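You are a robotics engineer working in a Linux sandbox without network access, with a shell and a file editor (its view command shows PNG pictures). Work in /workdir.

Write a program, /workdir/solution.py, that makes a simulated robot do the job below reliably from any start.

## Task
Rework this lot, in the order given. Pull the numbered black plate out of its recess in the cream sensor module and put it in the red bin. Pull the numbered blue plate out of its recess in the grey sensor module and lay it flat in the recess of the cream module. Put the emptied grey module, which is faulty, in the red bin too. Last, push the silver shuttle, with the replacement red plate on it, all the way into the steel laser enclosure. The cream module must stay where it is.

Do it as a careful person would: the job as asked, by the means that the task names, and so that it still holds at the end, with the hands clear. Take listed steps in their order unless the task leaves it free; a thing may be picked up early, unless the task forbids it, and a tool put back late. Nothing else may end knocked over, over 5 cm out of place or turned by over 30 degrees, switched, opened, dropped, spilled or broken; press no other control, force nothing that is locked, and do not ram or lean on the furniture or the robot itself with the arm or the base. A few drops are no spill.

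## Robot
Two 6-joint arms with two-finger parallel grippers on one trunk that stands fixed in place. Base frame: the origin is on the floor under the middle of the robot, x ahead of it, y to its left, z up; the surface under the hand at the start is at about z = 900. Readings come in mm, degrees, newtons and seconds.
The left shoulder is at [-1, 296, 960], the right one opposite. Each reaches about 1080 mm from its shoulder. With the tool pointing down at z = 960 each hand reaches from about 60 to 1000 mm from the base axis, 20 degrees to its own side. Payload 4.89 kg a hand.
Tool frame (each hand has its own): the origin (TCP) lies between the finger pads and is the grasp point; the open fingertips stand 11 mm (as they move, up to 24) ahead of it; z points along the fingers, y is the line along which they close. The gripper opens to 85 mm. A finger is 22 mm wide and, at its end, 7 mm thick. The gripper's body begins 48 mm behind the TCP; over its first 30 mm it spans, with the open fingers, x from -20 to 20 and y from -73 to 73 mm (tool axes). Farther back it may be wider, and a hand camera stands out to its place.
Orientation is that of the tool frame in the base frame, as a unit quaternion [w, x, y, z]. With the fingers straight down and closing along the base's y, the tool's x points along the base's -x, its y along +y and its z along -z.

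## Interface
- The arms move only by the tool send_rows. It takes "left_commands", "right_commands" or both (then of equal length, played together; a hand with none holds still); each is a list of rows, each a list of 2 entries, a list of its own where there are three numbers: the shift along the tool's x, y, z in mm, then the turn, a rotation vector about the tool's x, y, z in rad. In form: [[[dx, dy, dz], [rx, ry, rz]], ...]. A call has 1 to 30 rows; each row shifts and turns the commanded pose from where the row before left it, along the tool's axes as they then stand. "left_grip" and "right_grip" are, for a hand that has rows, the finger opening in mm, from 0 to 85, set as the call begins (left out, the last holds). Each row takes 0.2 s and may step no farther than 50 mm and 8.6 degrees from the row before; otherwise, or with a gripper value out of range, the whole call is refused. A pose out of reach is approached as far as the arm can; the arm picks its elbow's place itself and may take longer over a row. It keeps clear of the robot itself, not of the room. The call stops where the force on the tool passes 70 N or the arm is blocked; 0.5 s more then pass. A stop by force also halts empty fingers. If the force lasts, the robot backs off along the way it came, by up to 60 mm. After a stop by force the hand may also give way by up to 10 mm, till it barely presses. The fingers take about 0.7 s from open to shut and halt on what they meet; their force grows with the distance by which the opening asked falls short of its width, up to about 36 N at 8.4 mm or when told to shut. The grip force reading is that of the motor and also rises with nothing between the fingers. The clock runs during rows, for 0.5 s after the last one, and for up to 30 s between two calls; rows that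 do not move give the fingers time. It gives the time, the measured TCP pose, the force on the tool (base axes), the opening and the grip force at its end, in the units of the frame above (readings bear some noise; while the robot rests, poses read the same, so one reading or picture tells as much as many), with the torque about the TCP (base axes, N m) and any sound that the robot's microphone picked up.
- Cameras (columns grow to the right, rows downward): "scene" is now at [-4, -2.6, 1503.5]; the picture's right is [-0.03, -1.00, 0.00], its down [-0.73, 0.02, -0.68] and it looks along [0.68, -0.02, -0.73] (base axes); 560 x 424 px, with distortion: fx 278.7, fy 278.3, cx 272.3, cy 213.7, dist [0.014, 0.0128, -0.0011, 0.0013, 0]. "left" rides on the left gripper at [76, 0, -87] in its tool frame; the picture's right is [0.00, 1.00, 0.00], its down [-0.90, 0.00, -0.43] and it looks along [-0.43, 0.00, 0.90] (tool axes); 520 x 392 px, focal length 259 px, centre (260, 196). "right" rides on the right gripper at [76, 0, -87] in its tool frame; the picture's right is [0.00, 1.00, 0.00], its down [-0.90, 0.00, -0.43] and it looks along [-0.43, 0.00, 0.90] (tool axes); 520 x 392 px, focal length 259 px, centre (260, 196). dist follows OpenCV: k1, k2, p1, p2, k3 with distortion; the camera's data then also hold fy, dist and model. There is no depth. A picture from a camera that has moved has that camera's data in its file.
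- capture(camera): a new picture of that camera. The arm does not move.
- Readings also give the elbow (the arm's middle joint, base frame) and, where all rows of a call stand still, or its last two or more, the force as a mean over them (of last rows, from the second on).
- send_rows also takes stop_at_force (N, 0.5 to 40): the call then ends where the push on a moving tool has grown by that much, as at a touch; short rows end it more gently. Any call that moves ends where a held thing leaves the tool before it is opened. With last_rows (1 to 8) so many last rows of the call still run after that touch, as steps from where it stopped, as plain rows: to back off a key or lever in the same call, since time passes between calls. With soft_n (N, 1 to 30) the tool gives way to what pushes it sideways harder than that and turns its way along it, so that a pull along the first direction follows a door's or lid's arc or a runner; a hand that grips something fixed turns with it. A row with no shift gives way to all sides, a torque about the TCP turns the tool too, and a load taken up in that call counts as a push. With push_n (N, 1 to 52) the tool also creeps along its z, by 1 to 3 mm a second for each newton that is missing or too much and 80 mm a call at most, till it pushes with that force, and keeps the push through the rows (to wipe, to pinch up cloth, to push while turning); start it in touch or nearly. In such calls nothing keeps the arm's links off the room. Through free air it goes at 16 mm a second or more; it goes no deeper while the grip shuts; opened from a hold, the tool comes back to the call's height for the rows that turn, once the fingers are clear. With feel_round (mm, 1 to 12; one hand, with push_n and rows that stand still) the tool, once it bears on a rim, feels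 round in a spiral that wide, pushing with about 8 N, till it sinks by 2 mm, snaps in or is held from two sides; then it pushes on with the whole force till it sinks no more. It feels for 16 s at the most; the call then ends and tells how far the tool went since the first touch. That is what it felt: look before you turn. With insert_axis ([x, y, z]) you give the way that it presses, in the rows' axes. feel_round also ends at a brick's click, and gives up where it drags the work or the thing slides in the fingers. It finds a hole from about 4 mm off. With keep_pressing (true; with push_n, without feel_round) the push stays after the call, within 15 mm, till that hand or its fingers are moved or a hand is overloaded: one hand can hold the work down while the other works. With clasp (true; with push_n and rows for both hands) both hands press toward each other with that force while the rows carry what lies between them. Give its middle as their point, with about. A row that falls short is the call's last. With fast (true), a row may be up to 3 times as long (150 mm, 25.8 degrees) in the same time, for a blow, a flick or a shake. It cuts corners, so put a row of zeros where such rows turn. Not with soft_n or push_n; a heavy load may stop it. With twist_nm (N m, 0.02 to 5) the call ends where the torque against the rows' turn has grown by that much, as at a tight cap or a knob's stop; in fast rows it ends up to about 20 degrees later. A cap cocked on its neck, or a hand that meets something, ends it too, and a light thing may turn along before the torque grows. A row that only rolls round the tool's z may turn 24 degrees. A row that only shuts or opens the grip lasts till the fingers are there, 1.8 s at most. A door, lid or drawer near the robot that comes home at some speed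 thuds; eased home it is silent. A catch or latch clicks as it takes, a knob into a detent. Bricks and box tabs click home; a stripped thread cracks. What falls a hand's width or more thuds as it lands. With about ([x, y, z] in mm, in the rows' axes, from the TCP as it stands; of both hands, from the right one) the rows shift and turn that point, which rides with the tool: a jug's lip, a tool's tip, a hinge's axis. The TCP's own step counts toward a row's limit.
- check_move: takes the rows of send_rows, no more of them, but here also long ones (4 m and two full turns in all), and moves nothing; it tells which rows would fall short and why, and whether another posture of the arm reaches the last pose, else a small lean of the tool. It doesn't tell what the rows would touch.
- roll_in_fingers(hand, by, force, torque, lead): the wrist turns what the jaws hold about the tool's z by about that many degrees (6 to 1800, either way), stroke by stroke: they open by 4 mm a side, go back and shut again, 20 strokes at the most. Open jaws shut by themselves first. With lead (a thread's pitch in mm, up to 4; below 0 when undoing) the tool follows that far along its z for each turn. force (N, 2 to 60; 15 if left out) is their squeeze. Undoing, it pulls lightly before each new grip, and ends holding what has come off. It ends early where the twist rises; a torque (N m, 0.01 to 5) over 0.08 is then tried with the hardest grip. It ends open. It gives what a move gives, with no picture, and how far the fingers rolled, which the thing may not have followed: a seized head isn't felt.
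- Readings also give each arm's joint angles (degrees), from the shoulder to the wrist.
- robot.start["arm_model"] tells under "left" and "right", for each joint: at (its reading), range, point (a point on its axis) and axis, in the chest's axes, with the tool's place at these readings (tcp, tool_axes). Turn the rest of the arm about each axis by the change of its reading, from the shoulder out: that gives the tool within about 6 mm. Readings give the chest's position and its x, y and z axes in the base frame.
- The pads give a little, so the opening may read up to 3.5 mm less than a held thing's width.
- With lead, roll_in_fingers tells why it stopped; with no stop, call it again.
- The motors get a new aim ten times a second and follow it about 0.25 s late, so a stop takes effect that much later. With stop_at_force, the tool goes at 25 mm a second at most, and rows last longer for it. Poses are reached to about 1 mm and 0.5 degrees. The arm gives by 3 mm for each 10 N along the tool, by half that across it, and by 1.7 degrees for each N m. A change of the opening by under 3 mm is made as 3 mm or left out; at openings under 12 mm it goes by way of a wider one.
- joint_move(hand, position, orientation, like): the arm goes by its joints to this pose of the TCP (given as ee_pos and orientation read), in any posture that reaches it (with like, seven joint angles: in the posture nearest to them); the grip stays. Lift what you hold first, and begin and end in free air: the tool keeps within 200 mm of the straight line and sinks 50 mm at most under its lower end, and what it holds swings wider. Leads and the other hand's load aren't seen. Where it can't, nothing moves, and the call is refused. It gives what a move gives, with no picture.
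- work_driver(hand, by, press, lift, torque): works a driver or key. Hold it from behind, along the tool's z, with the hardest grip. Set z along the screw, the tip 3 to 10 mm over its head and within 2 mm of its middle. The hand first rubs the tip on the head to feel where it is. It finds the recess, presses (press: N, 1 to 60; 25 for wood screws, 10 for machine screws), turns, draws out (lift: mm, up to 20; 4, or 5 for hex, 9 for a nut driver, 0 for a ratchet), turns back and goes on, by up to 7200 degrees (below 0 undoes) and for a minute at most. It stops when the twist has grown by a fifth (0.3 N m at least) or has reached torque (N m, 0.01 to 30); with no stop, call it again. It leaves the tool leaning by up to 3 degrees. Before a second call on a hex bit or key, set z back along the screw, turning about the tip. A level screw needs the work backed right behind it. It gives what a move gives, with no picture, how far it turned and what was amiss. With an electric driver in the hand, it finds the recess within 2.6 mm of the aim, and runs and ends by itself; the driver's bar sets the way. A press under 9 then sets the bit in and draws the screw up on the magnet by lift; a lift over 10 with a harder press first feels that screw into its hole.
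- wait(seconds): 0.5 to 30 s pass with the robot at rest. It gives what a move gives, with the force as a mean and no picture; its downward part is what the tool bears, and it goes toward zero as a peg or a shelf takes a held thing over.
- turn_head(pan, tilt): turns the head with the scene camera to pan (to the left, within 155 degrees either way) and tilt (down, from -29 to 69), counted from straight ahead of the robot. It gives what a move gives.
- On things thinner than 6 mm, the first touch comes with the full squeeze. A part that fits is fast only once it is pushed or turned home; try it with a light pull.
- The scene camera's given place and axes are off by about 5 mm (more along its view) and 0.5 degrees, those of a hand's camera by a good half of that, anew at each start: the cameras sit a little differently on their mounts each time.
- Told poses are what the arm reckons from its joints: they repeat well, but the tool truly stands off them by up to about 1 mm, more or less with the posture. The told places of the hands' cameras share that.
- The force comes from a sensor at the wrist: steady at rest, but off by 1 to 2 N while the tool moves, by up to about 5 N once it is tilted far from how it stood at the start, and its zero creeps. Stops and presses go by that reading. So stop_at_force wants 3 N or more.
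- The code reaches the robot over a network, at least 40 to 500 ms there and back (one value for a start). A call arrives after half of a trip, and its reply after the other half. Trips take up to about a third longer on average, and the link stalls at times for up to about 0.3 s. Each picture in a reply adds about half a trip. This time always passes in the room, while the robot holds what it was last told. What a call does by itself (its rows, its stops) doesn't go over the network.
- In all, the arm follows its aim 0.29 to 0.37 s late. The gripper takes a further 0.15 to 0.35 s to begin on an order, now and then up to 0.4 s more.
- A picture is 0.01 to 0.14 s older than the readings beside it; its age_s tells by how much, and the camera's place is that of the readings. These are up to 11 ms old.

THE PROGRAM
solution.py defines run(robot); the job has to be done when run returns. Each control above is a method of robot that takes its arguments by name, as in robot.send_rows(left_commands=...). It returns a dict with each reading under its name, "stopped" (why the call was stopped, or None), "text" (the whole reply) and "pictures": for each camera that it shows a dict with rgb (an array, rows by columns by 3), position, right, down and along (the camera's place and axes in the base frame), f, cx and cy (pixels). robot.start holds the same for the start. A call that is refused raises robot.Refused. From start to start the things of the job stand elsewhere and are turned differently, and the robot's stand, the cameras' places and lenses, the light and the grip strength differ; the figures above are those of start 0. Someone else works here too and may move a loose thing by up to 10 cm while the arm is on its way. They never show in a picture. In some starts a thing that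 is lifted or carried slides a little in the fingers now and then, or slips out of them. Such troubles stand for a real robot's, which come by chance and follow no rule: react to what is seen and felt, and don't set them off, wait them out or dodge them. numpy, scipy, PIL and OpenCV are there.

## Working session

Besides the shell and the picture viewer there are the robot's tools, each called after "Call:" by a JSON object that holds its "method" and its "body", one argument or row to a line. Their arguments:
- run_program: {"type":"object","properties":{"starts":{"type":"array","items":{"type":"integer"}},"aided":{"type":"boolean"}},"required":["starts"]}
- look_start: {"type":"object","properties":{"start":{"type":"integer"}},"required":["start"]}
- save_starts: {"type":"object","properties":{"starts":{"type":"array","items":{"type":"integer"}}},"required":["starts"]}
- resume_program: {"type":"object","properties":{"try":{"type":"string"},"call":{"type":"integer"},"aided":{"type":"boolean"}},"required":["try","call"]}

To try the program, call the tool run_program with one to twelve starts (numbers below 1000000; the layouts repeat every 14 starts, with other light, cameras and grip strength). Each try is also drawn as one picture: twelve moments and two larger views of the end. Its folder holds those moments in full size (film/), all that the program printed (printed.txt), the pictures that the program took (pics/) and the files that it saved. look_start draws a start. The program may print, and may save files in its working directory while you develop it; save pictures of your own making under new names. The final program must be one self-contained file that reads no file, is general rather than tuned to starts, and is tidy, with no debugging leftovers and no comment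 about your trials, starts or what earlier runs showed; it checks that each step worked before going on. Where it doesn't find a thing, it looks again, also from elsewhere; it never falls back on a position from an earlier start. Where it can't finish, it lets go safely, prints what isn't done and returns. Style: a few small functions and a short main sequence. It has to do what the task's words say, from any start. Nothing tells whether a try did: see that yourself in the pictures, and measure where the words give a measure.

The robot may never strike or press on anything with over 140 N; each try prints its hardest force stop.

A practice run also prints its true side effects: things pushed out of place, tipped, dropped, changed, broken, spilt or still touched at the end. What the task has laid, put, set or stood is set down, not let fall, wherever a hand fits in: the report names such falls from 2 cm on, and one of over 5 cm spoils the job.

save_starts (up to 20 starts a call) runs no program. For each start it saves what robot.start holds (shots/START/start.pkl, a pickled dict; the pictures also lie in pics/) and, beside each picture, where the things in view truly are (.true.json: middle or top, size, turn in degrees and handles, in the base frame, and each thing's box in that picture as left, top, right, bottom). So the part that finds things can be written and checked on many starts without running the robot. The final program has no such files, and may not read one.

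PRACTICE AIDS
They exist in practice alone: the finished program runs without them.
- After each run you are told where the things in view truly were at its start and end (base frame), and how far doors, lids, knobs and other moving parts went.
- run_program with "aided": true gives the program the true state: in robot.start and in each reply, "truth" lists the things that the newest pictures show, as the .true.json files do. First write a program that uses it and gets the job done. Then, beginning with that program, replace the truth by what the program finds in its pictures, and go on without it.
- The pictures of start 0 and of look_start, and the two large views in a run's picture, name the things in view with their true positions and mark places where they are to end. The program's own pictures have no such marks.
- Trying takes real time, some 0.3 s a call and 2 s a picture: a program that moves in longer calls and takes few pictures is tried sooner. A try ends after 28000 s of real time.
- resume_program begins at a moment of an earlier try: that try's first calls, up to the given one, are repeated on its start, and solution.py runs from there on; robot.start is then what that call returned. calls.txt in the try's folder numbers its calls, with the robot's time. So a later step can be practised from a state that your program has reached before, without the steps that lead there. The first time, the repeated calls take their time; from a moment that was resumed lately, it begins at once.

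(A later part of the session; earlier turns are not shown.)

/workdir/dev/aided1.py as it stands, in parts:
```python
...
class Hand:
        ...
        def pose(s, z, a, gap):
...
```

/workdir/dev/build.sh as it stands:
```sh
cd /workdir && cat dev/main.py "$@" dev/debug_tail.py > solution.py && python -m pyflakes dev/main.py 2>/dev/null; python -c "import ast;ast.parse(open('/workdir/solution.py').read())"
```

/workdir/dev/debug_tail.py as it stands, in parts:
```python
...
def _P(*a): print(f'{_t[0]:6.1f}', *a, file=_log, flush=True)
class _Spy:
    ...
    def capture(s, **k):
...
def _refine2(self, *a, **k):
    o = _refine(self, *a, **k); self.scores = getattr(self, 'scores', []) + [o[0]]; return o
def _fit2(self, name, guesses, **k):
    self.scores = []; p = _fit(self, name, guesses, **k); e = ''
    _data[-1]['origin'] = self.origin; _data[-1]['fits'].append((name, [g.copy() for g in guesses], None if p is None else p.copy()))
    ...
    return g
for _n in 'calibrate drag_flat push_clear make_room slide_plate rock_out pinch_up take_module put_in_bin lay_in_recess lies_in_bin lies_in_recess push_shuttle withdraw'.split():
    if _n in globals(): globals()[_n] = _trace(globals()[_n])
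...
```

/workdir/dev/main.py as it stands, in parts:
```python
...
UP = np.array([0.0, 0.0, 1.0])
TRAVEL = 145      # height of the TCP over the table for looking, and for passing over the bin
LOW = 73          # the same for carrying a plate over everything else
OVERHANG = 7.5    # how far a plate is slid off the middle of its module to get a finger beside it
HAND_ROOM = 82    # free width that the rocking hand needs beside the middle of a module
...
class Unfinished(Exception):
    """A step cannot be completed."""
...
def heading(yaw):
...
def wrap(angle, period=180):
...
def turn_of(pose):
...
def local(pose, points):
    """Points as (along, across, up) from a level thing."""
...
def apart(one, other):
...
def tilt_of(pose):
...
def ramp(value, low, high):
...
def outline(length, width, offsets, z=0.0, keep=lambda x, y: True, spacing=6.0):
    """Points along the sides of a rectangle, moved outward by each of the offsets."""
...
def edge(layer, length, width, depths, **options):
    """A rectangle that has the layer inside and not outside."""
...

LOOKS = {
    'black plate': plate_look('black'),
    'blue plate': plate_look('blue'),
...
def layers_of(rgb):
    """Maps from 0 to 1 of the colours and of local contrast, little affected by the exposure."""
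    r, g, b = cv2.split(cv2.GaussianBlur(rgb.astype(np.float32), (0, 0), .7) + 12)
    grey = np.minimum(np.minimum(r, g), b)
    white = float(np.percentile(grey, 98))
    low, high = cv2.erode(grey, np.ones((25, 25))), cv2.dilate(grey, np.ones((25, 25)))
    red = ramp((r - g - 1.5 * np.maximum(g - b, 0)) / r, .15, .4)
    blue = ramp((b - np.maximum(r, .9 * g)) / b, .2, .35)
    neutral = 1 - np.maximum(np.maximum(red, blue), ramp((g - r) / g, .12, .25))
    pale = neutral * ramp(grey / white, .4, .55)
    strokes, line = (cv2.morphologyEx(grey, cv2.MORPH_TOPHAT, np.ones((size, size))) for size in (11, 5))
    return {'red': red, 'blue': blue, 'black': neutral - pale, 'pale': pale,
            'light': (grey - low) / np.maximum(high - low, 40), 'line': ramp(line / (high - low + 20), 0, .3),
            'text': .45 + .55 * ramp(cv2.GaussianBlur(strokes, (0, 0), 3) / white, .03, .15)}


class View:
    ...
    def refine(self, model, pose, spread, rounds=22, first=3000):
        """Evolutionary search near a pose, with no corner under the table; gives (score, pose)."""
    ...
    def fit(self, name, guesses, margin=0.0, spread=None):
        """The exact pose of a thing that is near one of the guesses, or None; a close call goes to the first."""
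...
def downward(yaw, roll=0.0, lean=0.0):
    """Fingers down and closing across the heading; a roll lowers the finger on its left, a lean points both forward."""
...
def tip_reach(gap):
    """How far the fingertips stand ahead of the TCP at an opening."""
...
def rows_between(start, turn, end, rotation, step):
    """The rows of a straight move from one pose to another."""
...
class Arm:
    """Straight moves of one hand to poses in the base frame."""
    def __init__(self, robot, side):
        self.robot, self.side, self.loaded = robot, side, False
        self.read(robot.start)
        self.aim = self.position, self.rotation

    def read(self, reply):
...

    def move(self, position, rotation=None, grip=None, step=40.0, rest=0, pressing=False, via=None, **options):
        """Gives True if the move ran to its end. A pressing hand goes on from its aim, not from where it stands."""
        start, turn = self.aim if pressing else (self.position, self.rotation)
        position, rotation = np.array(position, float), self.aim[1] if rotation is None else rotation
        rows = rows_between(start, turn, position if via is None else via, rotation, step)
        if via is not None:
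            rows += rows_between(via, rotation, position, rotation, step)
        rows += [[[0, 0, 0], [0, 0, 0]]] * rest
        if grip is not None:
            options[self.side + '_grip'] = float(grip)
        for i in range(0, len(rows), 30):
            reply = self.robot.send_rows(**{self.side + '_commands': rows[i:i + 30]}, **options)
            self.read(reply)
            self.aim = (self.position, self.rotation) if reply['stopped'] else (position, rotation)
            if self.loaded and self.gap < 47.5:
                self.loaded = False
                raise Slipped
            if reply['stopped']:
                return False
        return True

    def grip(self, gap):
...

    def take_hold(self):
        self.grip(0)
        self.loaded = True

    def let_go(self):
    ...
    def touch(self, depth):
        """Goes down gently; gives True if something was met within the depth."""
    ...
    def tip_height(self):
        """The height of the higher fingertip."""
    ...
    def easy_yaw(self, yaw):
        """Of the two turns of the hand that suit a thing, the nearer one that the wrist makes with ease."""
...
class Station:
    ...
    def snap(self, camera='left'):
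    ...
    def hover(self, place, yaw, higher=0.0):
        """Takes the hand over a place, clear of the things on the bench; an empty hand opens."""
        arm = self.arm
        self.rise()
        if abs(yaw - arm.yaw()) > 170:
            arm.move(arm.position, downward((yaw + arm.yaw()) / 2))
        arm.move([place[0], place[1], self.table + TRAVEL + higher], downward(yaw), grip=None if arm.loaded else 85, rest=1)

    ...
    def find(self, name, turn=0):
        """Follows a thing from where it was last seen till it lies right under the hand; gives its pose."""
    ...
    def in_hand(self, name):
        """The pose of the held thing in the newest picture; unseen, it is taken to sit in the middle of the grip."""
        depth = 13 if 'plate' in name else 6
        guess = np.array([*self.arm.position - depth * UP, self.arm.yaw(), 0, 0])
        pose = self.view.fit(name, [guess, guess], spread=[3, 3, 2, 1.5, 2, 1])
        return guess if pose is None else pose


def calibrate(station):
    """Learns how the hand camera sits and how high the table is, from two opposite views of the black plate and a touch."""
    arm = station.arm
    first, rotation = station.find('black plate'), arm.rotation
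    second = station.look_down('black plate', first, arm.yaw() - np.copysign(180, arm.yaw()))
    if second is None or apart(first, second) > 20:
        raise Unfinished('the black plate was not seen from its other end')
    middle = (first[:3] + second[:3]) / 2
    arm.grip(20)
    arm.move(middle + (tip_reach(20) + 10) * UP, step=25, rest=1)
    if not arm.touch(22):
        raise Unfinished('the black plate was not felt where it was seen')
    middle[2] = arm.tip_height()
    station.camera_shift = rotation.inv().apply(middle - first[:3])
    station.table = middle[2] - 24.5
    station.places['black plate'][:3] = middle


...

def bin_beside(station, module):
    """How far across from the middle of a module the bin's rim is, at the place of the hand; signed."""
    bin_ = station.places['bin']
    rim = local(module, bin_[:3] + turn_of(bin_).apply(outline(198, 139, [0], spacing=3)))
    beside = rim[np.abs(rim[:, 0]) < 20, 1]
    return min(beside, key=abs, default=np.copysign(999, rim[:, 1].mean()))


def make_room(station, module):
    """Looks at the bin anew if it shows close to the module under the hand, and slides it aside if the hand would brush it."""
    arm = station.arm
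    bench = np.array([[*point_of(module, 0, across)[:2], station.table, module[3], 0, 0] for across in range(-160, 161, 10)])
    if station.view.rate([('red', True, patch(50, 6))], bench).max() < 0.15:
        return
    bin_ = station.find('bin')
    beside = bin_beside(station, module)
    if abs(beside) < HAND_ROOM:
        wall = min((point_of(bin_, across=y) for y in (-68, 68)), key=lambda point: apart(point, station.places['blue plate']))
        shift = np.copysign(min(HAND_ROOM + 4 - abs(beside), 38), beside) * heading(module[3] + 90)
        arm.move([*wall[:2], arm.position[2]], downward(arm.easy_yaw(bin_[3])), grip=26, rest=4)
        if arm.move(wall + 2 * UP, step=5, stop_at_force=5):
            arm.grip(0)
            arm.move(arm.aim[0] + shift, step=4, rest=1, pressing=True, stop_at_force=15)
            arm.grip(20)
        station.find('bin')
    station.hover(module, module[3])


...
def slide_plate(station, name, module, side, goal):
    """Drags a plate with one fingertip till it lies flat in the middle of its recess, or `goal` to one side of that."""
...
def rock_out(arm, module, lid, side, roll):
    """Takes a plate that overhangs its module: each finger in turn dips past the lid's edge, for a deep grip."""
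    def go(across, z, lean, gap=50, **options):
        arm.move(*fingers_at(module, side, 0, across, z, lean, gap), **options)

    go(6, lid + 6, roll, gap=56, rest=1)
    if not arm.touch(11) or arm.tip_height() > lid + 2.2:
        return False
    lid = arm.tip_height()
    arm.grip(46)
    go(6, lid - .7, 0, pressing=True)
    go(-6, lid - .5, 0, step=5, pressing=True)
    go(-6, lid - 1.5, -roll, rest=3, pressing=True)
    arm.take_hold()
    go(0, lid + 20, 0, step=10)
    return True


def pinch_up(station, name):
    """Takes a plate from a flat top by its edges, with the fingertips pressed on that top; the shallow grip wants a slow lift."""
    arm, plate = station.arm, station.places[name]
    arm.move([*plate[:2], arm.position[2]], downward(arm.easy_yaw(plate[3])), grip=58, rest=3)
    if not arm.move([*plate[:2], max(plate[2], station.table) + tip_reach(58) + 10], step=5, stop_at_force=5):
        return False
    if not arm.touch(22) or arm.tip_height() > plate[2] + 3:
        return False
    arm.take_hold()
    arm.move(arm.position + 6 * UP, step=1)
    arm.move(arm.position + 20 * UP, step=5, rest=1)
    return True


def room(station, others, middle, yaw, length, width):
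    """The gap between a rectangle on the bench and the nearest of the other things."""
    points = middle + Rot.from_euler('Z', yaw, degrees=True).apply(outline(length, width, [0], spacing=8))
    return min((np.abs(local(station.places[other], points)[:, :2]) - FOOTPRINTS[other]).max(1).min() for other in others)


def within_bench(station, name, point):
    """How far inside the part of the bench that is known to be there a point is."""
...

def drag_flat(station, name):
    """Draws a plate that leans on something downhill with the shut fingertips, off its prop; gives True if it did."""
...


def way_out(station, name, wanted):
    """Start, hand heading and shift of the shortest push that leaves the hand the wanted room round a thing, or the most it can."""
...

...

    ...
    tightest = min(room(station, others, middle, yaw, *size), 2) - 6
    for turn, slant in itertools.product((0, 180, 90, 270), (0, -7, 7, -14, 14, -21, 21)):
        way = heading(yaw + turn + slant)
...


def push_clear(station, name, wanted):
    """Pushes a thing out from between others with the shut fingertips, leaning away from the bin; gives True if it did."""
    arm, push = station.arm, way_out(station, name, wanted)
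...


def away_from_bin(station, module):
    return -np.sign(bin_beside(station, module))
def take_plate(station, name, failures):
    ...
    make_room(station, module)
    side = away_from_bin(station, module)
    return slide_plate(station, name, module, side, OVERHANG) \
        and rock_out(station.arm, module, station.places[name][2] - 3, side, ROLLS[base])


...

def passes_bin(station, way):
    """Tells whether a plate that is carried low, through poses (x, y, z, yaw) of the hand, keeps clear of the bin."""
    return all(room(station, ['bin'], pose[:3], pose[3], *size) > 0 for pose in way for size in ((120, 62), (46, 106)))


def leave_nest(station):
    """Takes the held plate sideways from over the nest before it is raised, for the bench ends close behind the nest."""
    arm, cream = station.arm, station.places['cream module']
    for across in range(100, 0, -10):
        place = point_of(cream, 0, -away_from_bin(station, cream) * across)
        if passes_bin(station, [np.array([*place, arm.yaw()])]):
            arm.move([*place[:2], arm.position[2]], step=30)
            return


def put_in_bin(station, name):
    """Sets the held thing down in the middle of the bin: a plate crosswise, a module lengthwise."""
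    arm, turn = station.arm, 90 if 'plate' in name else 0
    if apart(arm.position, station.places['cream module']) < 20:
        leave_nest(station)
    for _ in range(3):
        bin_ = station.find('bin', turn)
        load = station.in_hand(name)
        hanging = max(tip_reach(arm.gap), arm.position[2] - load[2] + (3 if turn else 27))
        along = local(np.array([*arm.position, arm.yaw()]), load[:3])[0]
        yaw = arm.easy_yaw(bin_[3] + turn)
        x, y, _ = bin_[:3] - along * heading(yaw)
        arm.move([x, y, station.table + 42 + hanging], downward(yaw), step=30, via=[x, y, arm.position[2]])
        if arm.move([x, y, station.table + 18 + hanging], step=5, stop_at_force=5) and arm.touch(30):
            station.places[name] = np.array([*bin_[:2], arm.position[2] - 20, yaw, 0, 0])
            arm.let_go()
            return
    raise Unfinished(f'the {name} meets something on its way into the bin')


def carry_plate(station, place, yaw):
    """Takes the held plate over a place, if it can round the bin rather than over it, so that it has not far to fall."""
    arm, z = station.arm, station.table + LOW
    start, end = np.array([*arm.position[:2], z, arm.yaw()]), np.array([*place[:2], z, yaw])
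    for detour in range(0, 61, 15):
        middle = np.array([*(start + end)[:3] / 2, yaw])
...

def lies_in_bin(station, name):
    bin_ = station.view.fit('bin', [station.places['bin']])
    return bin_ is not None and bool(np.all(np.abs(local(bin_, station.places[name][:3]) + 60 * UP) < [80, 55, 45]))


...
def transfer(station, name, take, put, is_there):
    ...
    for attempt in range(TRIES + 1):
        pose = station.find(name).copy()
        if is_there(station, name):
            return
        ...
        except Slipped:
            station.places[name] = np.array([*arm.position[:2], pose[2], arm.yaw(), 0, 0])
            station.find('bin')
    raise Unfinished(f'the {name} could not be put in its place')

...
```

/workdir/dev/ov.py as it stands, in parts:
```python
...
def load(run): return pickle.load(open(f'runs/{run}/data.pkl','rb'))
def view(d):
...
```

```bash
cd /workdir && grep -n "put_in_bin" -A8 runs/027_start126/log.txt | sed -n '28,50p' | cut -c1-140; awk '{print}' runs/027_start126/calls.txt | awk -F't=' '{print}' | sed -n '1,3p'; grep -n "17[0-9]\.[0-9] s\|18[0-9]\.[0-9] s\|19[0-9]\.[0-9] s" runs/027_start126/calls.txt | head -20
```

```text
63- 128.3 === DROPPED black plate [ 639.1  208.8 1045.1] from cream [214.5   7.1]
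64: 128.3 put_in_bin RAISED Slipped()
65- 130.7   #14 fit bin [747.5 216.0 991.1 273.7   0.0   0.0] score 0.83 0.66 err [-0.5  2.0  1.1] yaw -0.3 tilt 0
66- 133.5   #15 fit black plate None score 0.75 0.00 
67- 133.5   #15 fit black plate [611.6 161.8 898.4 -62.7  -0.6   0.8] score 0.95 0.95 0.95 0.44 err [-0.4 -1.2 -4.1] yaw 0.3 tilt 180
68- 136.7   #16 fit black plate [612.2 163.1 897.9 -62.9  -1.9  -1.1] score 0.95 0.00 err [ 0.2  0.1 -4.6] yaw 0.1 tilt 180
69- 136.7 lies_in_bin black plate
70- 136.7   #16 fit bin None score 0.32 0.30 
71- 136.7 lies_in_bin -> False
72- 136.7   #16 fit cream module None score 0.00 
--
92: 172.5 put_in_bin black plate
93- 176.9   #18 fit bin None score 0.49 0.37 
94- 176.9   #18 fit bin [785.2  66.2 911.7 274.5   0.0   0.0] score 0.49 0.45 0.44 0.44 err [ 19.2 -88.8 -78.3] yaw 0.5 tilt 0
95- 180.4   #19 fit bin None score 0.46 0.42 
96- 180.4   #19 fit bin [763.8 152.0 925.3 274.6   0.0   0.0] score 0.46 0.46 0.46 0.45 err [ -2.2  -3.0 -64.7] yaw 0.6 tilt 0
97- 183.5   #20 fit bin [764.7 155.0 990.7 274.2   0.0   0.0] score 0.67 0.51 err [-1.3 -0.0  0.7] yaw 0.2 tilt 0
98- 183.5   #20 fit black plate None score 0.56 0.56 0.56 0.00 
99- 190.2     stop touch  [764.3 155.0 927.3] gap 49.5 F [-0.5, 0.3, 0.9]
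100- 195.2   #21 fit black plate None score 0.86 0.00 
--
327: 599.9 put_in_bin grey module
328- 605.0     sound  ['heard: thud'] [ 650.5   43.3 1045.2] gap 70.5 F [-1.0, -0.6, -0.1]
1 1.9 s send_rows
2 3.7 s send_rows
3 3.7 s capture
91:91 170.7 s send_rows
92:92 172.5 s send_rows
93:93 174.2 s send_rows
94:94 176.9 s send_rows
95:95 177.0 s capture
96:96 180.4 s send_rows
97:97 180.5 s capture
98:98 183.5 s send_rows
99:99 183.5 s capture
100:100 186.0 s send_rows
101:101 187.8 s send_rows
102:102 190.2 s send_rows
103:103 192.1 s send_rows
104:104 194.0 s send_rows
105:105 195.2 s send_rows
106:106 195.3 s capture
```

```bash
cd /workdir && for r in runs/01[0-9]_* runs/02[0157]_*; do [ -f $r/log.txt ] || continue; python3 - "$r" <<'E'
import sys,re
r=sys.argv[1];L=open(r+'/log.txt').read().split('\n');t0=None;kind=None;drop=False
for l in L:
    m=re.match(r'\s*([0-9.]+) (.*)',l)
    if not m: continue
    t=float(m.group(1));x=m.group(2)
    if re.match(r'(rock_out|pinch_up|take_module) -> True',x): t0=t;kind=x.split()[0];drop=False;last=''
    if 'DROPPED' in x: drop=True
    if 'stop' in x: last=re.search(r'\[ ?[0-9.]+ +[-0-9.]+ +[0-9.]+\] gap [0-9.]+',x).group(0) if re.search(r'\[ ?[0-9.]+ +[-0-9.]+ +[0-9.]+\] gap',x) else ''
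    if re.match(r'(put_in_bin|lay_in_recess) RAISED Slipped',x) and not drop: print(r[5:],kind,x.split()[0],round(t-t0,1),last)
E
done
```

```text
013_start6 rock_out put_in_bin 4.3 [ 692.2  243.2 1045.6] gap 39.2
016_start6 take_module put_in_bin 1.9 [ 640.0  -19.3 1044.7] gap 40.2
019_start111 pinch_up put_in_bin 3.7 [ 527.7  250.3 1044.4] gap 40.4
021_start101 pinch_up put_in_bin 3.4 [ 615.2  151.7 1043.7] gap 40.2
021_start104 pinch_up put_in_bin 2.9 [ 557.5  114.9 1045.2] gap 40.4
025_start115 rock_out lay_in_recess 1.6 [ 590.1   30.8 1041.6] gap 22.5
025_start115 pinch_up lay_in_recess 1.5 [ 441.2   11.0 1041.3] gap 20.1
025_start115 pinch_up lay_in_recess 5.6 [424.9 252.3 998.7] gap 31.2
025_start121 take_module put_in_bin 2.0 [ 590.4   31.3 1043.6] gap 35.1
025_start122 rock_out put_in_bin 3.9 [ 618.3  236.6 1044.9] gap 10.5
025_start123 rock_out put_in_bin 1.9 
025_start123 rock_out put_in_bin 1.8 [ 425.1  201.1 1045.0] gap 36.0
025_start123 rock_out put_in_bin 17.5 [686.9 216.5 968.8] gap 23.1
025_start123 rock_out lay_in_recess 4.0 [ 500.2  100.1 1044.3] gap 11.5
025_start123 take_module put_in_bin 1.6 [ 594.0  -21.2 1008.1] gap 29.7
027_start124 pinch_up put_in_bin 4.3 [ 712.2  260.4 1044.7] gap 0.0
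027_start124 pinch_up lay_in_recess 1.9 [557.8  71.5 972.2] gap 38.8
027_start124 take_module put_in_bin 18.9 [ 743.3  283.2 1043.5] gap 38.8
```

```bash
cd /workdir && python - <<'E'
import sys,glob;sys.path.insert(0,'dev')
from ov import *
ims=[]
for run in ['025_start116','025_start117','025_start120','025_start121','025_start119','027_start125','027_start126','025_start122']:
    for d in load(run):
        b=[t for t in d['truth'] or [] if t['name']=='reject bin']
        if not b or d['cam']!='left' or abs(d['pos'][2]-1045)>5 or d['n']<4: continue
        dist=np.linalg.norm(d['pos'][:2]-b[0]['centre'][:2])
        if 120<dist<215:
            v=view(d);im=d['pic']['rgb'].copy();pose=np.array([*b[0]['centre'][:2],990,b[0]['yaw']+90,0,0])
            for z,c in ((0,(255,255,0)),(-90,(0,255,255))):
                q=(pose[:3]+M.turn_of(pose).apply(M.outline(198,139,[0],z=z))-v.origin)@v.matrix.T;q=q[:,:2]/q[:,2:]
                for a in q: cv2.circle(im,tuple(np.round(a).astype(int)),1,c,-1)
            ims.append(im);print(run,d['n'],round(dist),b[0]['size'] if 'size' in b[0] else '');break
ims=(ims+ims)[:6]
cv2.imwrite('/tmp/o.png',np.vstack([np.hstack(ims[:3]),np.hstack(ims[3:])])[...,::-1])
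E
```

```text
025_start120 6 195 [140.0, 200.0, 90.0]
025_start121 5 209 [140.0, 200.0, 90.0]
025_start119 7 172 [140.0, 200.0, 90.0]
027_start125 4 167 [140.0, 200.0, 90.0]
027_start126 13 153 [140.0, 200.0, 90.0]
025_start122 10 165 [140.0, 200.0, 90.0]
```

View /tmp/o.png

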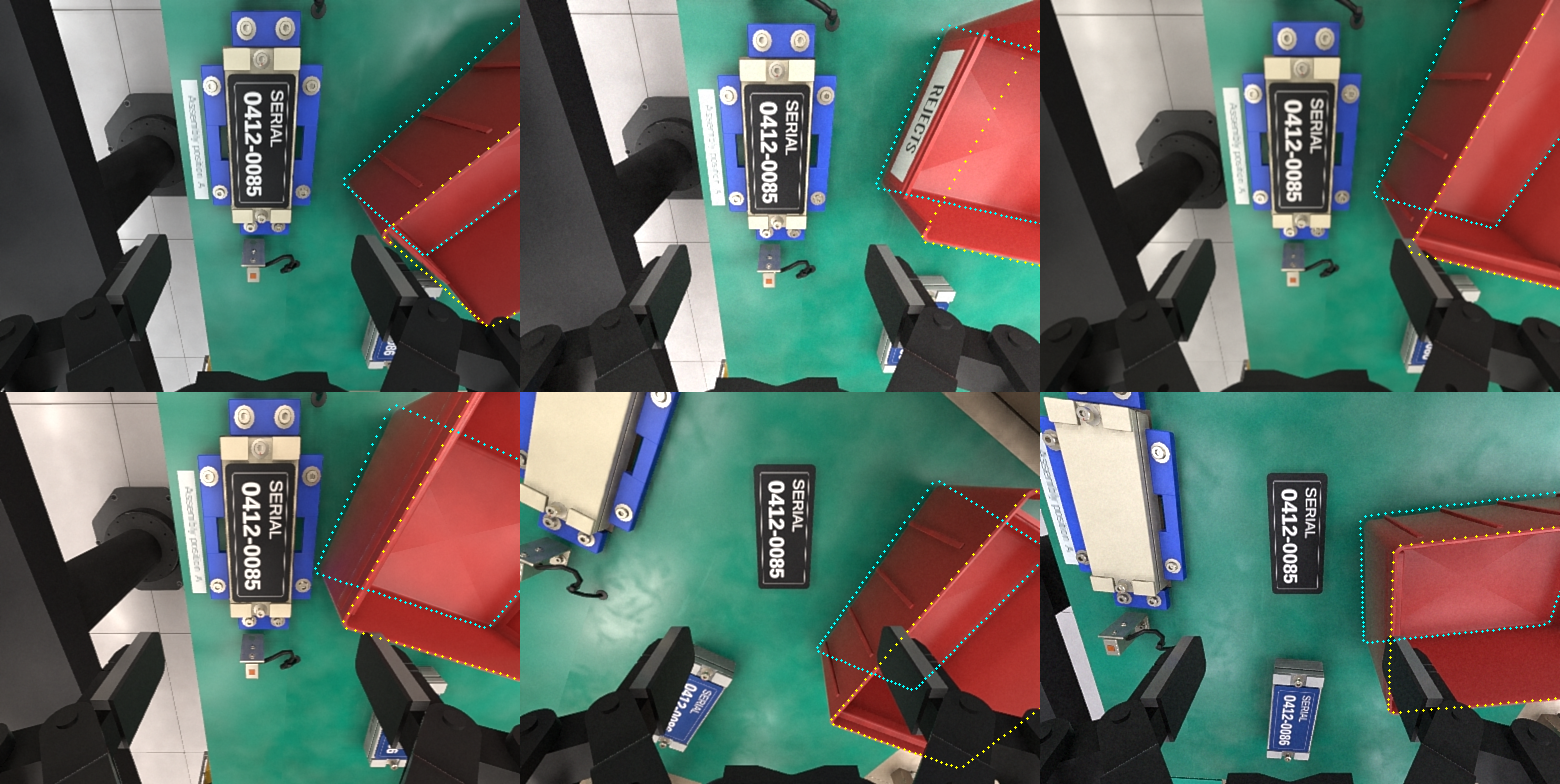

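```bash
cd /workdir && grep -n " 7[5-9]\.[0-9] s\| 8[0-3]\.[0-9] s" runs/027_start126/calls.txt; cat > dev/x_walk.py <<'E'

def run(robot):
    arm = Arm(robot, 'left')
    def plate():
        T = robot.capture(camera='left')['truth']
        return min([t for t in T if t['name'] == 'marked plate'], key=lambda t: np.linalg.norm(arm.position - t['centre']))
    c = np.array([527, 201, 901.]); yaw = -88; home = np.array([545, 150.])
    def drag(c, yaw):
        arm.move([c[0], c[1], 950], downward(yaw), grip=58, rest=3); arm.move([c[0], c[1], 926]); arm.touch(15); arm.grip(44)
        arm.move([*home, 921], downward(-90), step=10, pressing=True); arm.grip(58)
        return np.array([*home, 901]), -90
    c, yaw = drag(c, yaw)
    def at(lean, z, gap=50):
        R = downward(yaw, lean=lean)
        return np.array([c[0], c[1], z]) - R.apply([0, 0, tip_reach(gap)]), R
    variants = [(0,), (-10,), (0, (-35, 8), (4, 2)), (-20, (-20, 8), (15, 5), (-3, 2)), (-10, (-40, 9), (4, 2)), (-10, (-10, 5), (12, 4), (-25, 6), (4, 2))]
    res = {v: '' for v in variants}
    for rep in range(4):
        for v in variants:
            arm.move([c[0], c[1], 955], downward(yaw), grip=58, rest=1)
            t = plate(); c = np.array(t['centre'], float); yaw = arm.easy_yaw(t['yaw'])
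            if apart(c, home) > 20: c, yaw = drag(c, yaw)
            arm.move(*at(v[0], 912, 58), rest=1); arm.touch(18)
            arm.grip(0); G = robot.last['left_gripper_force']
            arm.move(arm.position + 6 * UP, step=1); gaps = [arm.gap]
            for lean, z in v[1:]:
                arm.move(*at(lean, 900 + z), step=1.5); gaps.append(arm.gap)
            arm.move(arm.position + 20 * UP, downward(yaw) if len(v) > 1 else None, step=5); g2 = arm.gap; info = ''
            if g2 > 47.5:
                t = plate(); info = f"z {t['centre'][2] - arm.position[2]:.1f} tilt {t['tilt']}"
                q = arm.position.copy(); arm.move(q + [0, 0, 25], step=25); arm.move(q + [0, -80, 25], step=40); arm.move(q + [0, 0, 25], step=40); arm.move(q, step=25)
                t = plate(); info += f" -> z {t['centre'][2] - arm.position[2]:.1f} tilt {t['tilt']}"
            ok = arm.gap > 47.5
            res[v] += '+' if ok else 'o' if g2 > 47.5 else '-'
            _P('RES', v, 'G', G, 'gaps', gaps, g2, arm.gap, info)
            if ok: arm.touch(30)
            arm.grip(58)
    print(res)
E
sh dev/build.sh dev/x_walk.py
```

```text
46:46 76.5 s send_rows
47:47 78.7 s send_rows
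48:48 78.7 s capture
49:49 81.2 s send_rows
50:50 81.3 s capture
```

Call:
{"method": "resume_program", "body": {
  "try": "027_start126",
  "call": 50,
  "aided": true
}}

```text
start 126: the program ran to its end; ended at 539 s after 297 calls; force stops 0; side effects: none; picture: runs/028_start126/film.png
truly, at the start (base frame, mm): marked plate middle [425.0, 201.0, 923.0], turned -90.0 degrees; reject bin middle [748.0, 214.0, 945.0], turned -176.0 degrees; marked plate middle [590.0, -20.0, 925.0], turned -90.0 degrees; recess of the cream module top [425.0, 201.0, 922.0], turned -90.0 degrees; sensor module middle [590.0, -20.0, 913.0], turned -90.0 degrees; marking shuttle middle [611.0, -284.0, 948.0], slid to 150.0 (shut 0.0, open 150.0); sensor module middle [425.0, 201.0, 911.0], turned -90.0 degrees; left lid screw of the cream module middle [425.0, 265.0, 928.0], turned to 0.0 degrees (shut 0.0, open 1800.0); right lid screw of the cream module middle [425.0, 137.0, 928.0], turned to 0.0 degrees (shut 0.0, open 1800.0); left lid screw of the grey module middle [590.0, 44.0, 930.0], turned to 0.0 degrees (shut 0.0, open 1800.0); blue slotted tray middle [597.0, 517.0, 930.0], turned -90.0 degrees; laser shutter middle [614.0, -381.0, 1098.0], slid to 99.2 (shut 0.0, open 100.0); right lid screw of the grey module middle [590.0, -84.0, 930.0], turned to 0.0 degrees (shut 0.0, open 1800.0); black feed box middle [679.0, 537.0, 935.0], turned -90.0 degrees
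truly, at the end (base frame, mm): marked plate middle [545.0, 150.0, 901.0], turned -92.0 degrees; reject bin middle [748.0, 214.0, 945.0], turned -176.0 degrees; marked plate middle [590.0, -20.0, 925.0], turned -90.0 degrees; recess of the cream module top [424.0, 201.0, 922.0], turned -90.0 degrees; sensor module middle [590.0, -20.0, 913.0], turned -90.0 degrees; marking shuttle middle [611.0, -284.0, 948.0], slid to 150.0 (shut 0.0, open 150.0); sensor module middle [424.0, 201.0, 911.0], turned -90.0 degrees; right lid screw of the cream module middle [424.0, 137.0, 928.0], turned to 0.0 degrees (shut 0.0, open 1800.0); left lid screw of the grey module middle [590.0, 44.0, 930.0], turned to 0.0 degrees (shut 0.0, open 1800.0); blue slotted tray middle [597.0, 517.0, 930.0], turned -90.0 degrees; black feed box middle [679.0, 537.0, 935.0], turned -90.0 degrees; laser shutter middle [614.0, -381.0, 1098.0], slid to 99.2 (shut 0.0, open 100.0)
truly, parts that move: marking shuttle slides from 0 (shut) to 150 (open) mm: 150 at the start, 150 to 150 on the way, 150 at the end; left lid screw of the cream module turns from 0 (shut) to 1800 (open) degrees: 0 at the start, 0 to 0 on the way, 0 at the end; right lid screw of the cream module turns from 0 (shut) to 1800 (open) degrees: 0 at the start, 0 to 0 on the way, 0 at the end; left lid screw of the grey module turns from 0 (shut) to 1800 (open) degrees: 0 at the start, 0 to 0 on the way, 0 at the end; laser shutter slides from 0 (shut) to 100 (open) mm: 99.2 at the start, 99.2 to 99.2 on the way, 99.2 at the end; right lid screw of the grey module turns from 0 (shut) to 1800 (open) degrees: 0 at the start, 0 to 0 on the way, 0 at the end
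{(0,): '++-+', (-10,): '++++', (0, (-35, 8), (4, 2)): '----', (-20, (-20, 8), (15, 5), (-3, 2)): '----', (-10, (-40, 9), (4, 2)): '----', (-10, (-10, 5), (12, 4), (-25, 6), (4, 2)): '----'}
```

```bash
cd /workdir && grep RES runs/028_start126/log.txt | cut -c1-170
```

```text
 106.8 RES (0,) G 41.7 gaps [50.1] 50.1 50.1 z -20.8 tilt 0 -> z -21.1 tilt 0
 126.5 RES (-10,) G 41.8 gaps [50.1] 50.1 50.1 z -22.1 tilt 1 -> z -22.4 tilt 1
 145.7 RES (0, (-35, 8), (4, 2)) G 41.9 gaps [50.1, 0.0, 0.0] 0.0 0.0 
 162.2 RES (-20, (-20, 8), (15, 5), (-3, 2)) G 41.6 gaps [50.1, 50.1, 5.7, 0.0] 0.0 0.0 
 180.1 RES (-10, (-40, 9), (4, 2)) G 41.1 gaps [50.1, 50.1, 0.0] 0.0 0.0 
 198.1 RES (-10, (-10, 5), (12, 4), (-25, 6), (4, 2)) G 41.7 gaps [50.1, 50.1, 0.0, 0.0, 0.0] 0.0 0.0 
 214.7 RES (0,) G 41.1 gaps [50.1] 50.1 50.1 z -20.8 tilt 0 -> z -21.3 tilt 0
 234.8 RES (-10,) G 41.9 gaps [50.1] 50.1 50.1 z -22.3 tilt 0 -> z -22.8 tilt 0
 255.8 RES (0, (-35, 8), (4, 2)) G 41.6 gaps [0.0, 0.0, 0.0] 0.0 0.0 
 272.9 RES (-20, (-20, 8), (15, 5), (-3, 2)) G 42.5 gaps [50.1, 50.1, 0.0, 0.0] 0.0 0.0 
 289.9 RES (-10, (-40, 9), (4, 2)) G 41.9 gaps [50.1, 50.1, 0.0] 0.0 0.0 
 309.9 RES (-10, (-10, 5), (12, 4), (-25, 6), (4, 2)) G 38.8 gaps [50.1, 50.1, 0.0, 0.0, 0.0] 0.0 0.0 
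 322.6 RES (0,) G 41.4 gaps [38.1] 0.0 0.0 
 339.6 RES (-10,) G 41.0 gaps [50.1] 50.1 50.1 z -22.2 tilt 0 -> z -21.9 tilt 0
 359.1 RES (0, (-35, 8), (4, 2)) G 41.5 gaps [50.1, 0.0, 0.0] 0.0 0.0 
 386.2 RES (-20, (-20, 8), (15, 5), (-3, 2)) G 39.2 gaps [50.1, 50.1, 0.0, 0.0] 0.0 0.0 
 403.4 RES (-10, (-40, 9), (4, 2)) G 42.0 gaps [50.1, 50.1, 15.3] 0.0 0.0 
 423.0 RES (-10, (-10, 5), (12, 4), (-25, 6), (4, 2)) G 41.6 gaps [50.1, 50.1, 0.0, 0.0, 0.0] 0.0 0.0 
 439.8 RES (0,) G 41.6 gaps [50.1] 50.1 50.1 z -20.8 tilt 0 -> z -21.1 tilt 0
 459.9 RES (-10,) G 41.2 gaps [50.1] 50.1 50.1 z -22.3 tilt 0 -> z -22.8 tilt 0
 481.1 RES (0, (-35, 8), (4, 2)) G 38.3 gaps [39.6, 0.0, 0.0] 0.0 0.0 
 498.7 RES (-20, (-20, 8), (15, 5), (-3, 2)) G 41.5 gaps [50.1, 50.1, 0.0, 0.0] 0.0 0.0 
 516.6 RES (-10, (-40, 9), (4, 2)) G 41.5 gaps [50.1, 50.1, 0.0] 0.0 0.0 
 536.5 RES (-10, (-10, 5), (12, 4), (-25, 6), (4, 2)) G 41.3 gaps [50.1, 50.1, 0.0, 0.0, 0.0] 0.0 0.0 
```

```bash
cd /workdir && python - <<'E'
s=open('dev/main.py').read()
def rep(a,b):
    global s
    assert s.count(a)==1,(s.count(a),a)
    s=s.replace(a,b)
def between(a,b,new):
    global s
    i=s.index(a);j=s.index(b,i);s=s[:i]+new+s[j:]

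rep("""LOW = 73          # the same for carrying a plate over everything else
""","""LOW = 52          # height of a load's underside for carrying it over everything else
""")
rep("""    neutral = 1 - np.maximum(np.maximum(red, blue), ramp((g - r) / g, .12, .25))
""","""    green = ramp((g - r) / g, .12, .25)
    neutral = 1 - np.maximum(np.maximum(red, blue), green)
""")
rep("""    return {'red': red, 'blue': blue, 'black'""","""    return {'red': red, 'green': green, 'blue': blue, 'black'""")
rep("""LOOKS = {
""",'''def bin_foot(end, side):
    """The two edges where the bin stands on the green mat at one corner, from outside."""
    sides = [edge('red', 198, 139, [2, 4], z=-90, keep=keep, spacing=3)
             for keep in (lambda x, y: x == 99 * end and y * side > 5, lambda x, y: y == 69.5 * side and x * end > 35)]
    return [term for inside, outside in sides for term in (('green', False, inside[2]), outside)]


LOOKS = {
''')
# arm
rep("""        self.robot, self.side, self.loaded = robot, side, False
""","""        self.robot, self.side = robot, side
        self.loaded, self.depth, self.lean = False, 0.0, 0.0
""")
rep("""    def move(self, position, rotation=None, grip=None, step=40.0, rest=0, pressing=False, via=None, **options):""",
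"""    def move(self, position, rotation=None, grip=None, step=40.0, rest=0, pressing=False, via=None, pause=0, **options):""")
rep("""        if via is not None:
            rows += rows_between(via, rotation, position, rotation, step)
        rows += [[[0, 0, 0], [0, 0, 0]]] * rest
""","""        if via is not None:
            rows += [STILL] * pause + rows_between(via, rotation, position, rotation, step)
        rows += [STILL] * rest
""")
rep("""TRAVEL = 145 ""","""STILL = [[0, 0, 0], [0, 0, 0]]
TRAVEL = 145 """)
rep('''    def take_hold(self):
        self.grip(0)
        self.loaded = True
''','''    def take_hold(self, depth, lean=0.0):
        """Shuts the fingers on a thing whose top is that far ahead of the TCP."""
        self.grip(0)
        self.loaded, self.depth, self.lean = True, depth, lean

    def upright(self, yaw):
        """The turn of the hand at a heading that keeps its load level."""
        return downward(yaw, lean=self.lean * self.loaded)
''')
rep("""            arm.move(arm.position, downward((yaw + arm.yaw()) / 2))
        arm.move([place[0], place[1], self.table + TRAVEL + higher], downward(yaw), grip""","""            arm.move(arm.position, arm.upright((yaw + arm.yaw()) / 2))
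        arm.move([place[0], place[1], self.table + TRAVEL + higher], arm.upright(yaw), grip""")
rep("""        depth = 13 if 'plate' in name else 6
        guess = np.array([*self.arm.position - depth * UP, self.arm.yaw(), 0, 0])
""","""        arm = self.arm
        guess = np.array([*arm.position + arm.rotation.apply([0, 0, arm.depth]), arm.yaw(), 0, 0])
""")
rep("""    arm.take_hold()
    go(0, lid + 20""","""    arm.take_hold(13)
    go(0, lid + 20""")
rep("""    arm.take_hold()
    return True


# ---------------------------------------------------------------- putting down""","""    arm.take_hold(6)
    return True


# ---------------------------------------------------------------- putting down""")
between("def pinch_up(","def room(",'''def pinch_up(station, name):
    """Takes a plate from a flat top by its edges, with a corner of each fingertip on that top; this grip wants a slow lift."""
    arm, plate, lean = station.arm, station.places[name], -10
    rotation = downward(arm.easy_yaw(plate[3]), lean=lean)
    above = plate[:3] + 12 * UP - rotation.apply([0, 0, tip_reach(58)])
    arm.move([*above[:2], arm.position[2]], rotation, grip=58, rest=3)
    if not arm.move(above, step=5, stop_at_force=5) or not arm.touch(24) or arm.tip_height() > plate[2] + 5:
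        return False
    arm.take_hold(20, lean)
    arm.move(arm.position + 6 * UP, step=1)
    arm.move(arm.position + 20 * UP, step=5, rest=1)
    return True


''')
rep('''def bin_beside(station, module):
    """How far across from the middle of a module the bin's rim is, at the place of the hand; signed."""
    bin_ = station.places['bin']
    rim = local(module, bin_[:3] + turn_of(bin_).apply(outline(198, 139, [0], spacing=3)))
''','''def bin_rim(station):
    bin_ = station.places['bin']
    return bin_[:3] + turn_of(bin_).apply(outline(198, 139, [0], spacing=3))


def bin_beside(station, module):
    """How far across from the middle of a module the bin's rim is, at the place of the hand; signed."""
    rim = local(module, bin_rim(station))
''')
between("def drag_flat(","def way_out(",'''def poke(station, point, yaw, shift):
    """Sets the shut fingertips down on a point for a stroke, leaning away from the bin where that is near; True if they touch."""
    arm = station.arm
    gaps = (np.linspace(point, point + shift, 8)[:, None] - bin_rim(station)).reshape(-1, 3) * [1, 1, 0]
    gap = min(gaps, key=np.linalg.norm)
    lean = ramp(np.linalg.norm(gap), 70, 25) * gap / np.linalg.norm(gap)
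    rotation = Rot.from_rotvec(np.radians(25) * np.cross(UP, lean)) * downward(arm.easy_yaw(yaw))
    above = point + 14 * UP - 4 * lean - rotation.apply([0, 0, tip_reach(0)])
    arm.move([*above[:2], arm.position[2]], rotation, grip=0, rest=4)
    return arm.move(above, step=5, stop_at_force=5) and arm.touch(26)


def drag_flat(station, name):
    """Draws a plate that leans on something downhill with the shut fingertips, off its prop; gives True if it did."""
    arm, plate = station.arm, station.places[name]
    normal = turn_of(plate).apply(UP)
    toward = np.degrees(np.arctan2(normal[1], normal[0]))
    way = heading(toward)
    if tilt_of(plate) < 8 or plate[2] < station.table + 6 or within_bench(station, name, plate[:3] + 45 * way) < 0:
        return False
    reach = max(d for d in range(16, 57, 8) if d == 16 or room(station, ['bin'], plate[:3] + d * way, plate[3], 110, 50) > -6)
    uphill = turn_of(plate).inv().apply(-way) * [1, 1, 0]
    spot = plate[:3] + turn_of(plate).apply(uphill / np.abs(uphill / [46, 17, 1]).max()) + 11 * way
    poke(station, spot, toward, reach * way)
    arm.move(arm.position + reach * way, step=2, push_n=5)
    station.places[name][:3] += reach / 2 * way
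    return True


''')
rep("(0, -7, 7, -14, 14, -21, 21)","(0, -7, 7, -14, 14)")
between('    """Pushes a thing out from between others',"def away_from_bin(",'''    """Pushes a thing out from between others with the shut fingertips; gives True if it did."""
    arm, push = station.arm, way_out(station, name, wanted)
    if push is None:
        return False
    start, toward, shift = push
    if poke(station, np.array([*start[:2], station.table]), toward, shift):
        start = arm.position
        arm.move(arm.aim[0] + 0.7 * UP, pressing=True)
        arm.move(arm.aim[0] + shift, step=5, pressing=True, stop_at_force=12)
        station.places[name][:2] += (arm.position - start)[:2]
    return True


''')
rep("""    side = away_from_bin(station, module)
    return slide_plate(station, name, module, side, OVERHANG) \\
""","""    side = away_from_bin(station, module)
    ready = side * local(module, plate[:3])[1] > OVERHANG / 2 or failures
    return slide_plate(station, name, module, side, OVERHANG) and ready \\
""")
between("def passes_bin(","def lies_in_bin(",'''def passes_bin(station, way):
    """Tells whether a thing that is carried low, through poses (x, y, z, yaw) of the hand, keeps clear of the bin."""
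    return all(room(station, ['bin'], pose[:3], pose[3], *size) > 0 for pose in way for size in ((146, 62), (80, 120)))


def hanging(arm, name):
    """How far the held thing or the fingertips reach under the TCP."""
    return max(tip_reach(arm.gap), arm.depth + (3 if 'plate' in name else 27))


def carry(station, name, place, yaw):
    """Takes the held thing over a place, if it can round the bin rather than over it, so that it has not far to fall."""
    arm = station.arm
    z = station.table + LOW + hanging(arm, name)
    start, end = np.array([*arm.position[:2], z, arm.yaw()]), np.array([*place[:2], z, yaw])
    for detour in range(0, 91, 15):
        middle = np.array([*(start + end)[:3] / 2, yaw])
        middle[:2] += detour * (middle - station.places['bin'][:4])[:2] / apart(middle, station.places['bin'])
        if passes_bin(station, [*np.linspace(start, middle, 8), *np.linspace(middle, end, 8)]) and abs(yaw - start[3]) < 170:
            arm.move(start[:3], step=15)
            arm.move(end[:3], arm.upright(yaw), step=30, via=middle[:3])
            return
    station.hover(place, yaw)


def beside_bin(station, name):
    """Carries the held thing to the nearest side of the bin; gives the bin's pose, checked by the corner that shows there."""
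    arm, bin_, stops = station.arm, station.places['bin'], []
    for turn, out, back in ((0, 177, 14), (90, 148, 43), (180, 177, 14), (270, 148, 43)):
        yaw = arm.easy_yaw(bin_[3] + turn + 90)
        place = bin_[:3] + out * heading(bin_[3] + turn) - back * heading(yaw)
        crowded = room(station, {'cream module', 'grey module'} - {name}, place, yaw, 110, 50) < 0
        stops.append((apart(place, arm.position) + abs(yaw - arm.yaw()) / 2 + 100 * crowded, yaw, place))
    _, yaw, place = min(stops, key=lambda stop: stop[0])
    carry(station, name, place, yaw)
    score, pose = station.snap().refine(bin_foot(*np.sign(local(bin_, place))[:2]), bin_, [1, 1, 0, .1, 0, 0], rounds=3, first=300)
    return pose if score > 0.5 else station.find('bin', 90 * ('plate' in name))


def put_in_bin(station, name):
    """Sets the held thing down in the middle of the bin: a plate crosswise, a module lengthwise."""
    arm = station.arm
    bin_ = beside_bin(station, name)
    along = local(np.array([*arm.position, arm.yaw()]), station.in_hand(name)[:3])[0]
    yaw, floor = arm.easy_yaw(bin_[3] + 90 * ('plate' in name)), station.table + hanging(arm, name)
    x, y, _ = bin_[:3] - along * heading(yaw)
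    arm.move([*arm.position[:2], floor + 112], arm.upright(yaw), step=20)
    if arm.move([x, y, floor + 42], step=36, via=[x, y, floor + 112], pause=2) \\
            and arm.move([x, y, floor + 18], step=5, stop_at_force=5) and arm.touch(30):
        station.places[name] = np.array([x, y, arm.position[2] - arm.depth, yaw, 0, 0])
        arm.let_go()
    else:
        raise Unfinished(f'the {name} meets something on its way into the bin')


def lay_in_recess(station, name):
    """Lays the held plate into the recess of the cream module."""
    arm, cream = station.arm, station.places['cream module']
    carry(station, name, cream, arm.easy_yaw(cream[3]))
    arm.move(cream[:3] + (tip_reach(50) + 14) * UP, step=15, rest=1)
    station.snap()
    plate = station.in_hand(name)
    arm.move(arm.position + (cream[:3] - plate[:3]) * [1, 1, 0] - 6 * UP, arm.upright(arm.yaw() + wrap(cream[3] - plate[3])), rest=1)
    arm.touch(18)
    station.places[name] = cream.copy()
    arm.let_go()


''')
rep("""    bin_ = station.view.fit('bin', [station.places['bin']])
    return bin_ is not None and bool(np.all(np.abs(local(bin_, station.places[name][:3]) + 60 * UP) < [80, 55, 45]))
""","""    return np.all(np.abs(local(station.places['bin'], station.places[name][:3]) + 60 * UP) < [80, 55, 45])
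""")
rep("""        pose = station.find(name).copy()
""","""        station.find('bin')
        pose = station.find(name).copy()
""")
rep("""            station.places[name] = np.array([*arm.position[:2], pose[2], arm.yaw(), 0, 0])
            station.find('bin')
""","""            station.places[name] = np.array([*arm.position[:2], pose[2], arm.yaw(), 0, 0])
""")
rep("""    calibrate(station)
    station.find('bin')
""","""    calibrate(station)
""")
open('dev/main.py','w').write(s)
s=open('dev/debug_tail.py').read()
s=s.replace("put_in_bin lay_in","put_in_bin beside_bin lay_in")
s=s.replace("""self.scores = getattr(self, 'scores', []) + [o[0]]; return o""","""self.scores = getattr(self, 'scores', []) + [o[0]]
    if k.get('rounds') == 3: _data[-1]['foot'] = (a[0], a[1].copy(), o); _data[-1]['origin'] = self.origin; _P(f'  #{len(_data) - 1} foot', round(float(o[0]), 2), (o[1] - a[1])[:4], 'hand', _data[-1]['pos'])
    return o""")
open('dev/debug_tail.py','w').write(s)
E
sh dev/build.sh; python - <<'E'
import sys;sys.path.insert(0,'/workdir/dev')
import main as M
print([t[2].shape for t in M.bin_foot(1,-1)])
E
```

```text
[(42, 3), (42, 3), (42, 3), (42, 3)]
```

```bash
cd /workdir && python - <<'E'
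s=open('dev/main.py').read()
def between(a,b,new):
    global s
    i=s.index(a);j=s.index(b,i);s=s[:i]+new+s[j:]
between("def put_in_bin(","def lay_in_recess(",'''def put_in_bin(station, name):
    """Sets the held thing down in the middle of the bin: a plate crosswise, a module lengthwise."""
    arm, turn = station.arm, 90 if 'plate' in name else 0
    bin_ = beside_bin(station, name)
    for _ in range(3):
        bin_ = station.find('bin', turn) if bin_ is None else bin_
        along = local(np.array([*arm.position, arm.yaw()]), station.in_hand(name)[:3])[0]
        yaw, floor = arm.easy_yaw(bin_[3] + turn), station.table + hanging(arm, name)
        x, y, _ = bin_[:3] - along * heading(yaw)
        if arm.position[2] < floor + 105:
            arm.move([*arm.position[:2], floor + 112], arm.upright(yaw), step=20)
        if arm.move([x, y, floor + 42], arm.upright(yaw), step=36, via=[x, y, arm.position[2]], pause=2) \\
                and arm.move([x, y, floor + 18], step=5, stop_at_force=5) and arm.touch(30):
            station.places[name] = np.array([x, y, arm.position[2] - arm.depth, yaw, 0, 0])
            arm.let_go()
            return
        bin_ = None
    raise Unfinished(f'the {name} meets something on its way into the bin')


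''')
s=s.replace("""    return pose if score > 0.5 else station.find('bin', 90 * ('plate' in name))
""","""    return pose if score > 0.5 else None
""")
s=s.replace("""gives the bin's pose, checked by the corner that shows there.""","""gives the bin's pose if its corner shows there as expected.""")
open('dev/main.py','w').write(s)
E
sh dev/build.sh
```

```text
(no output)
```

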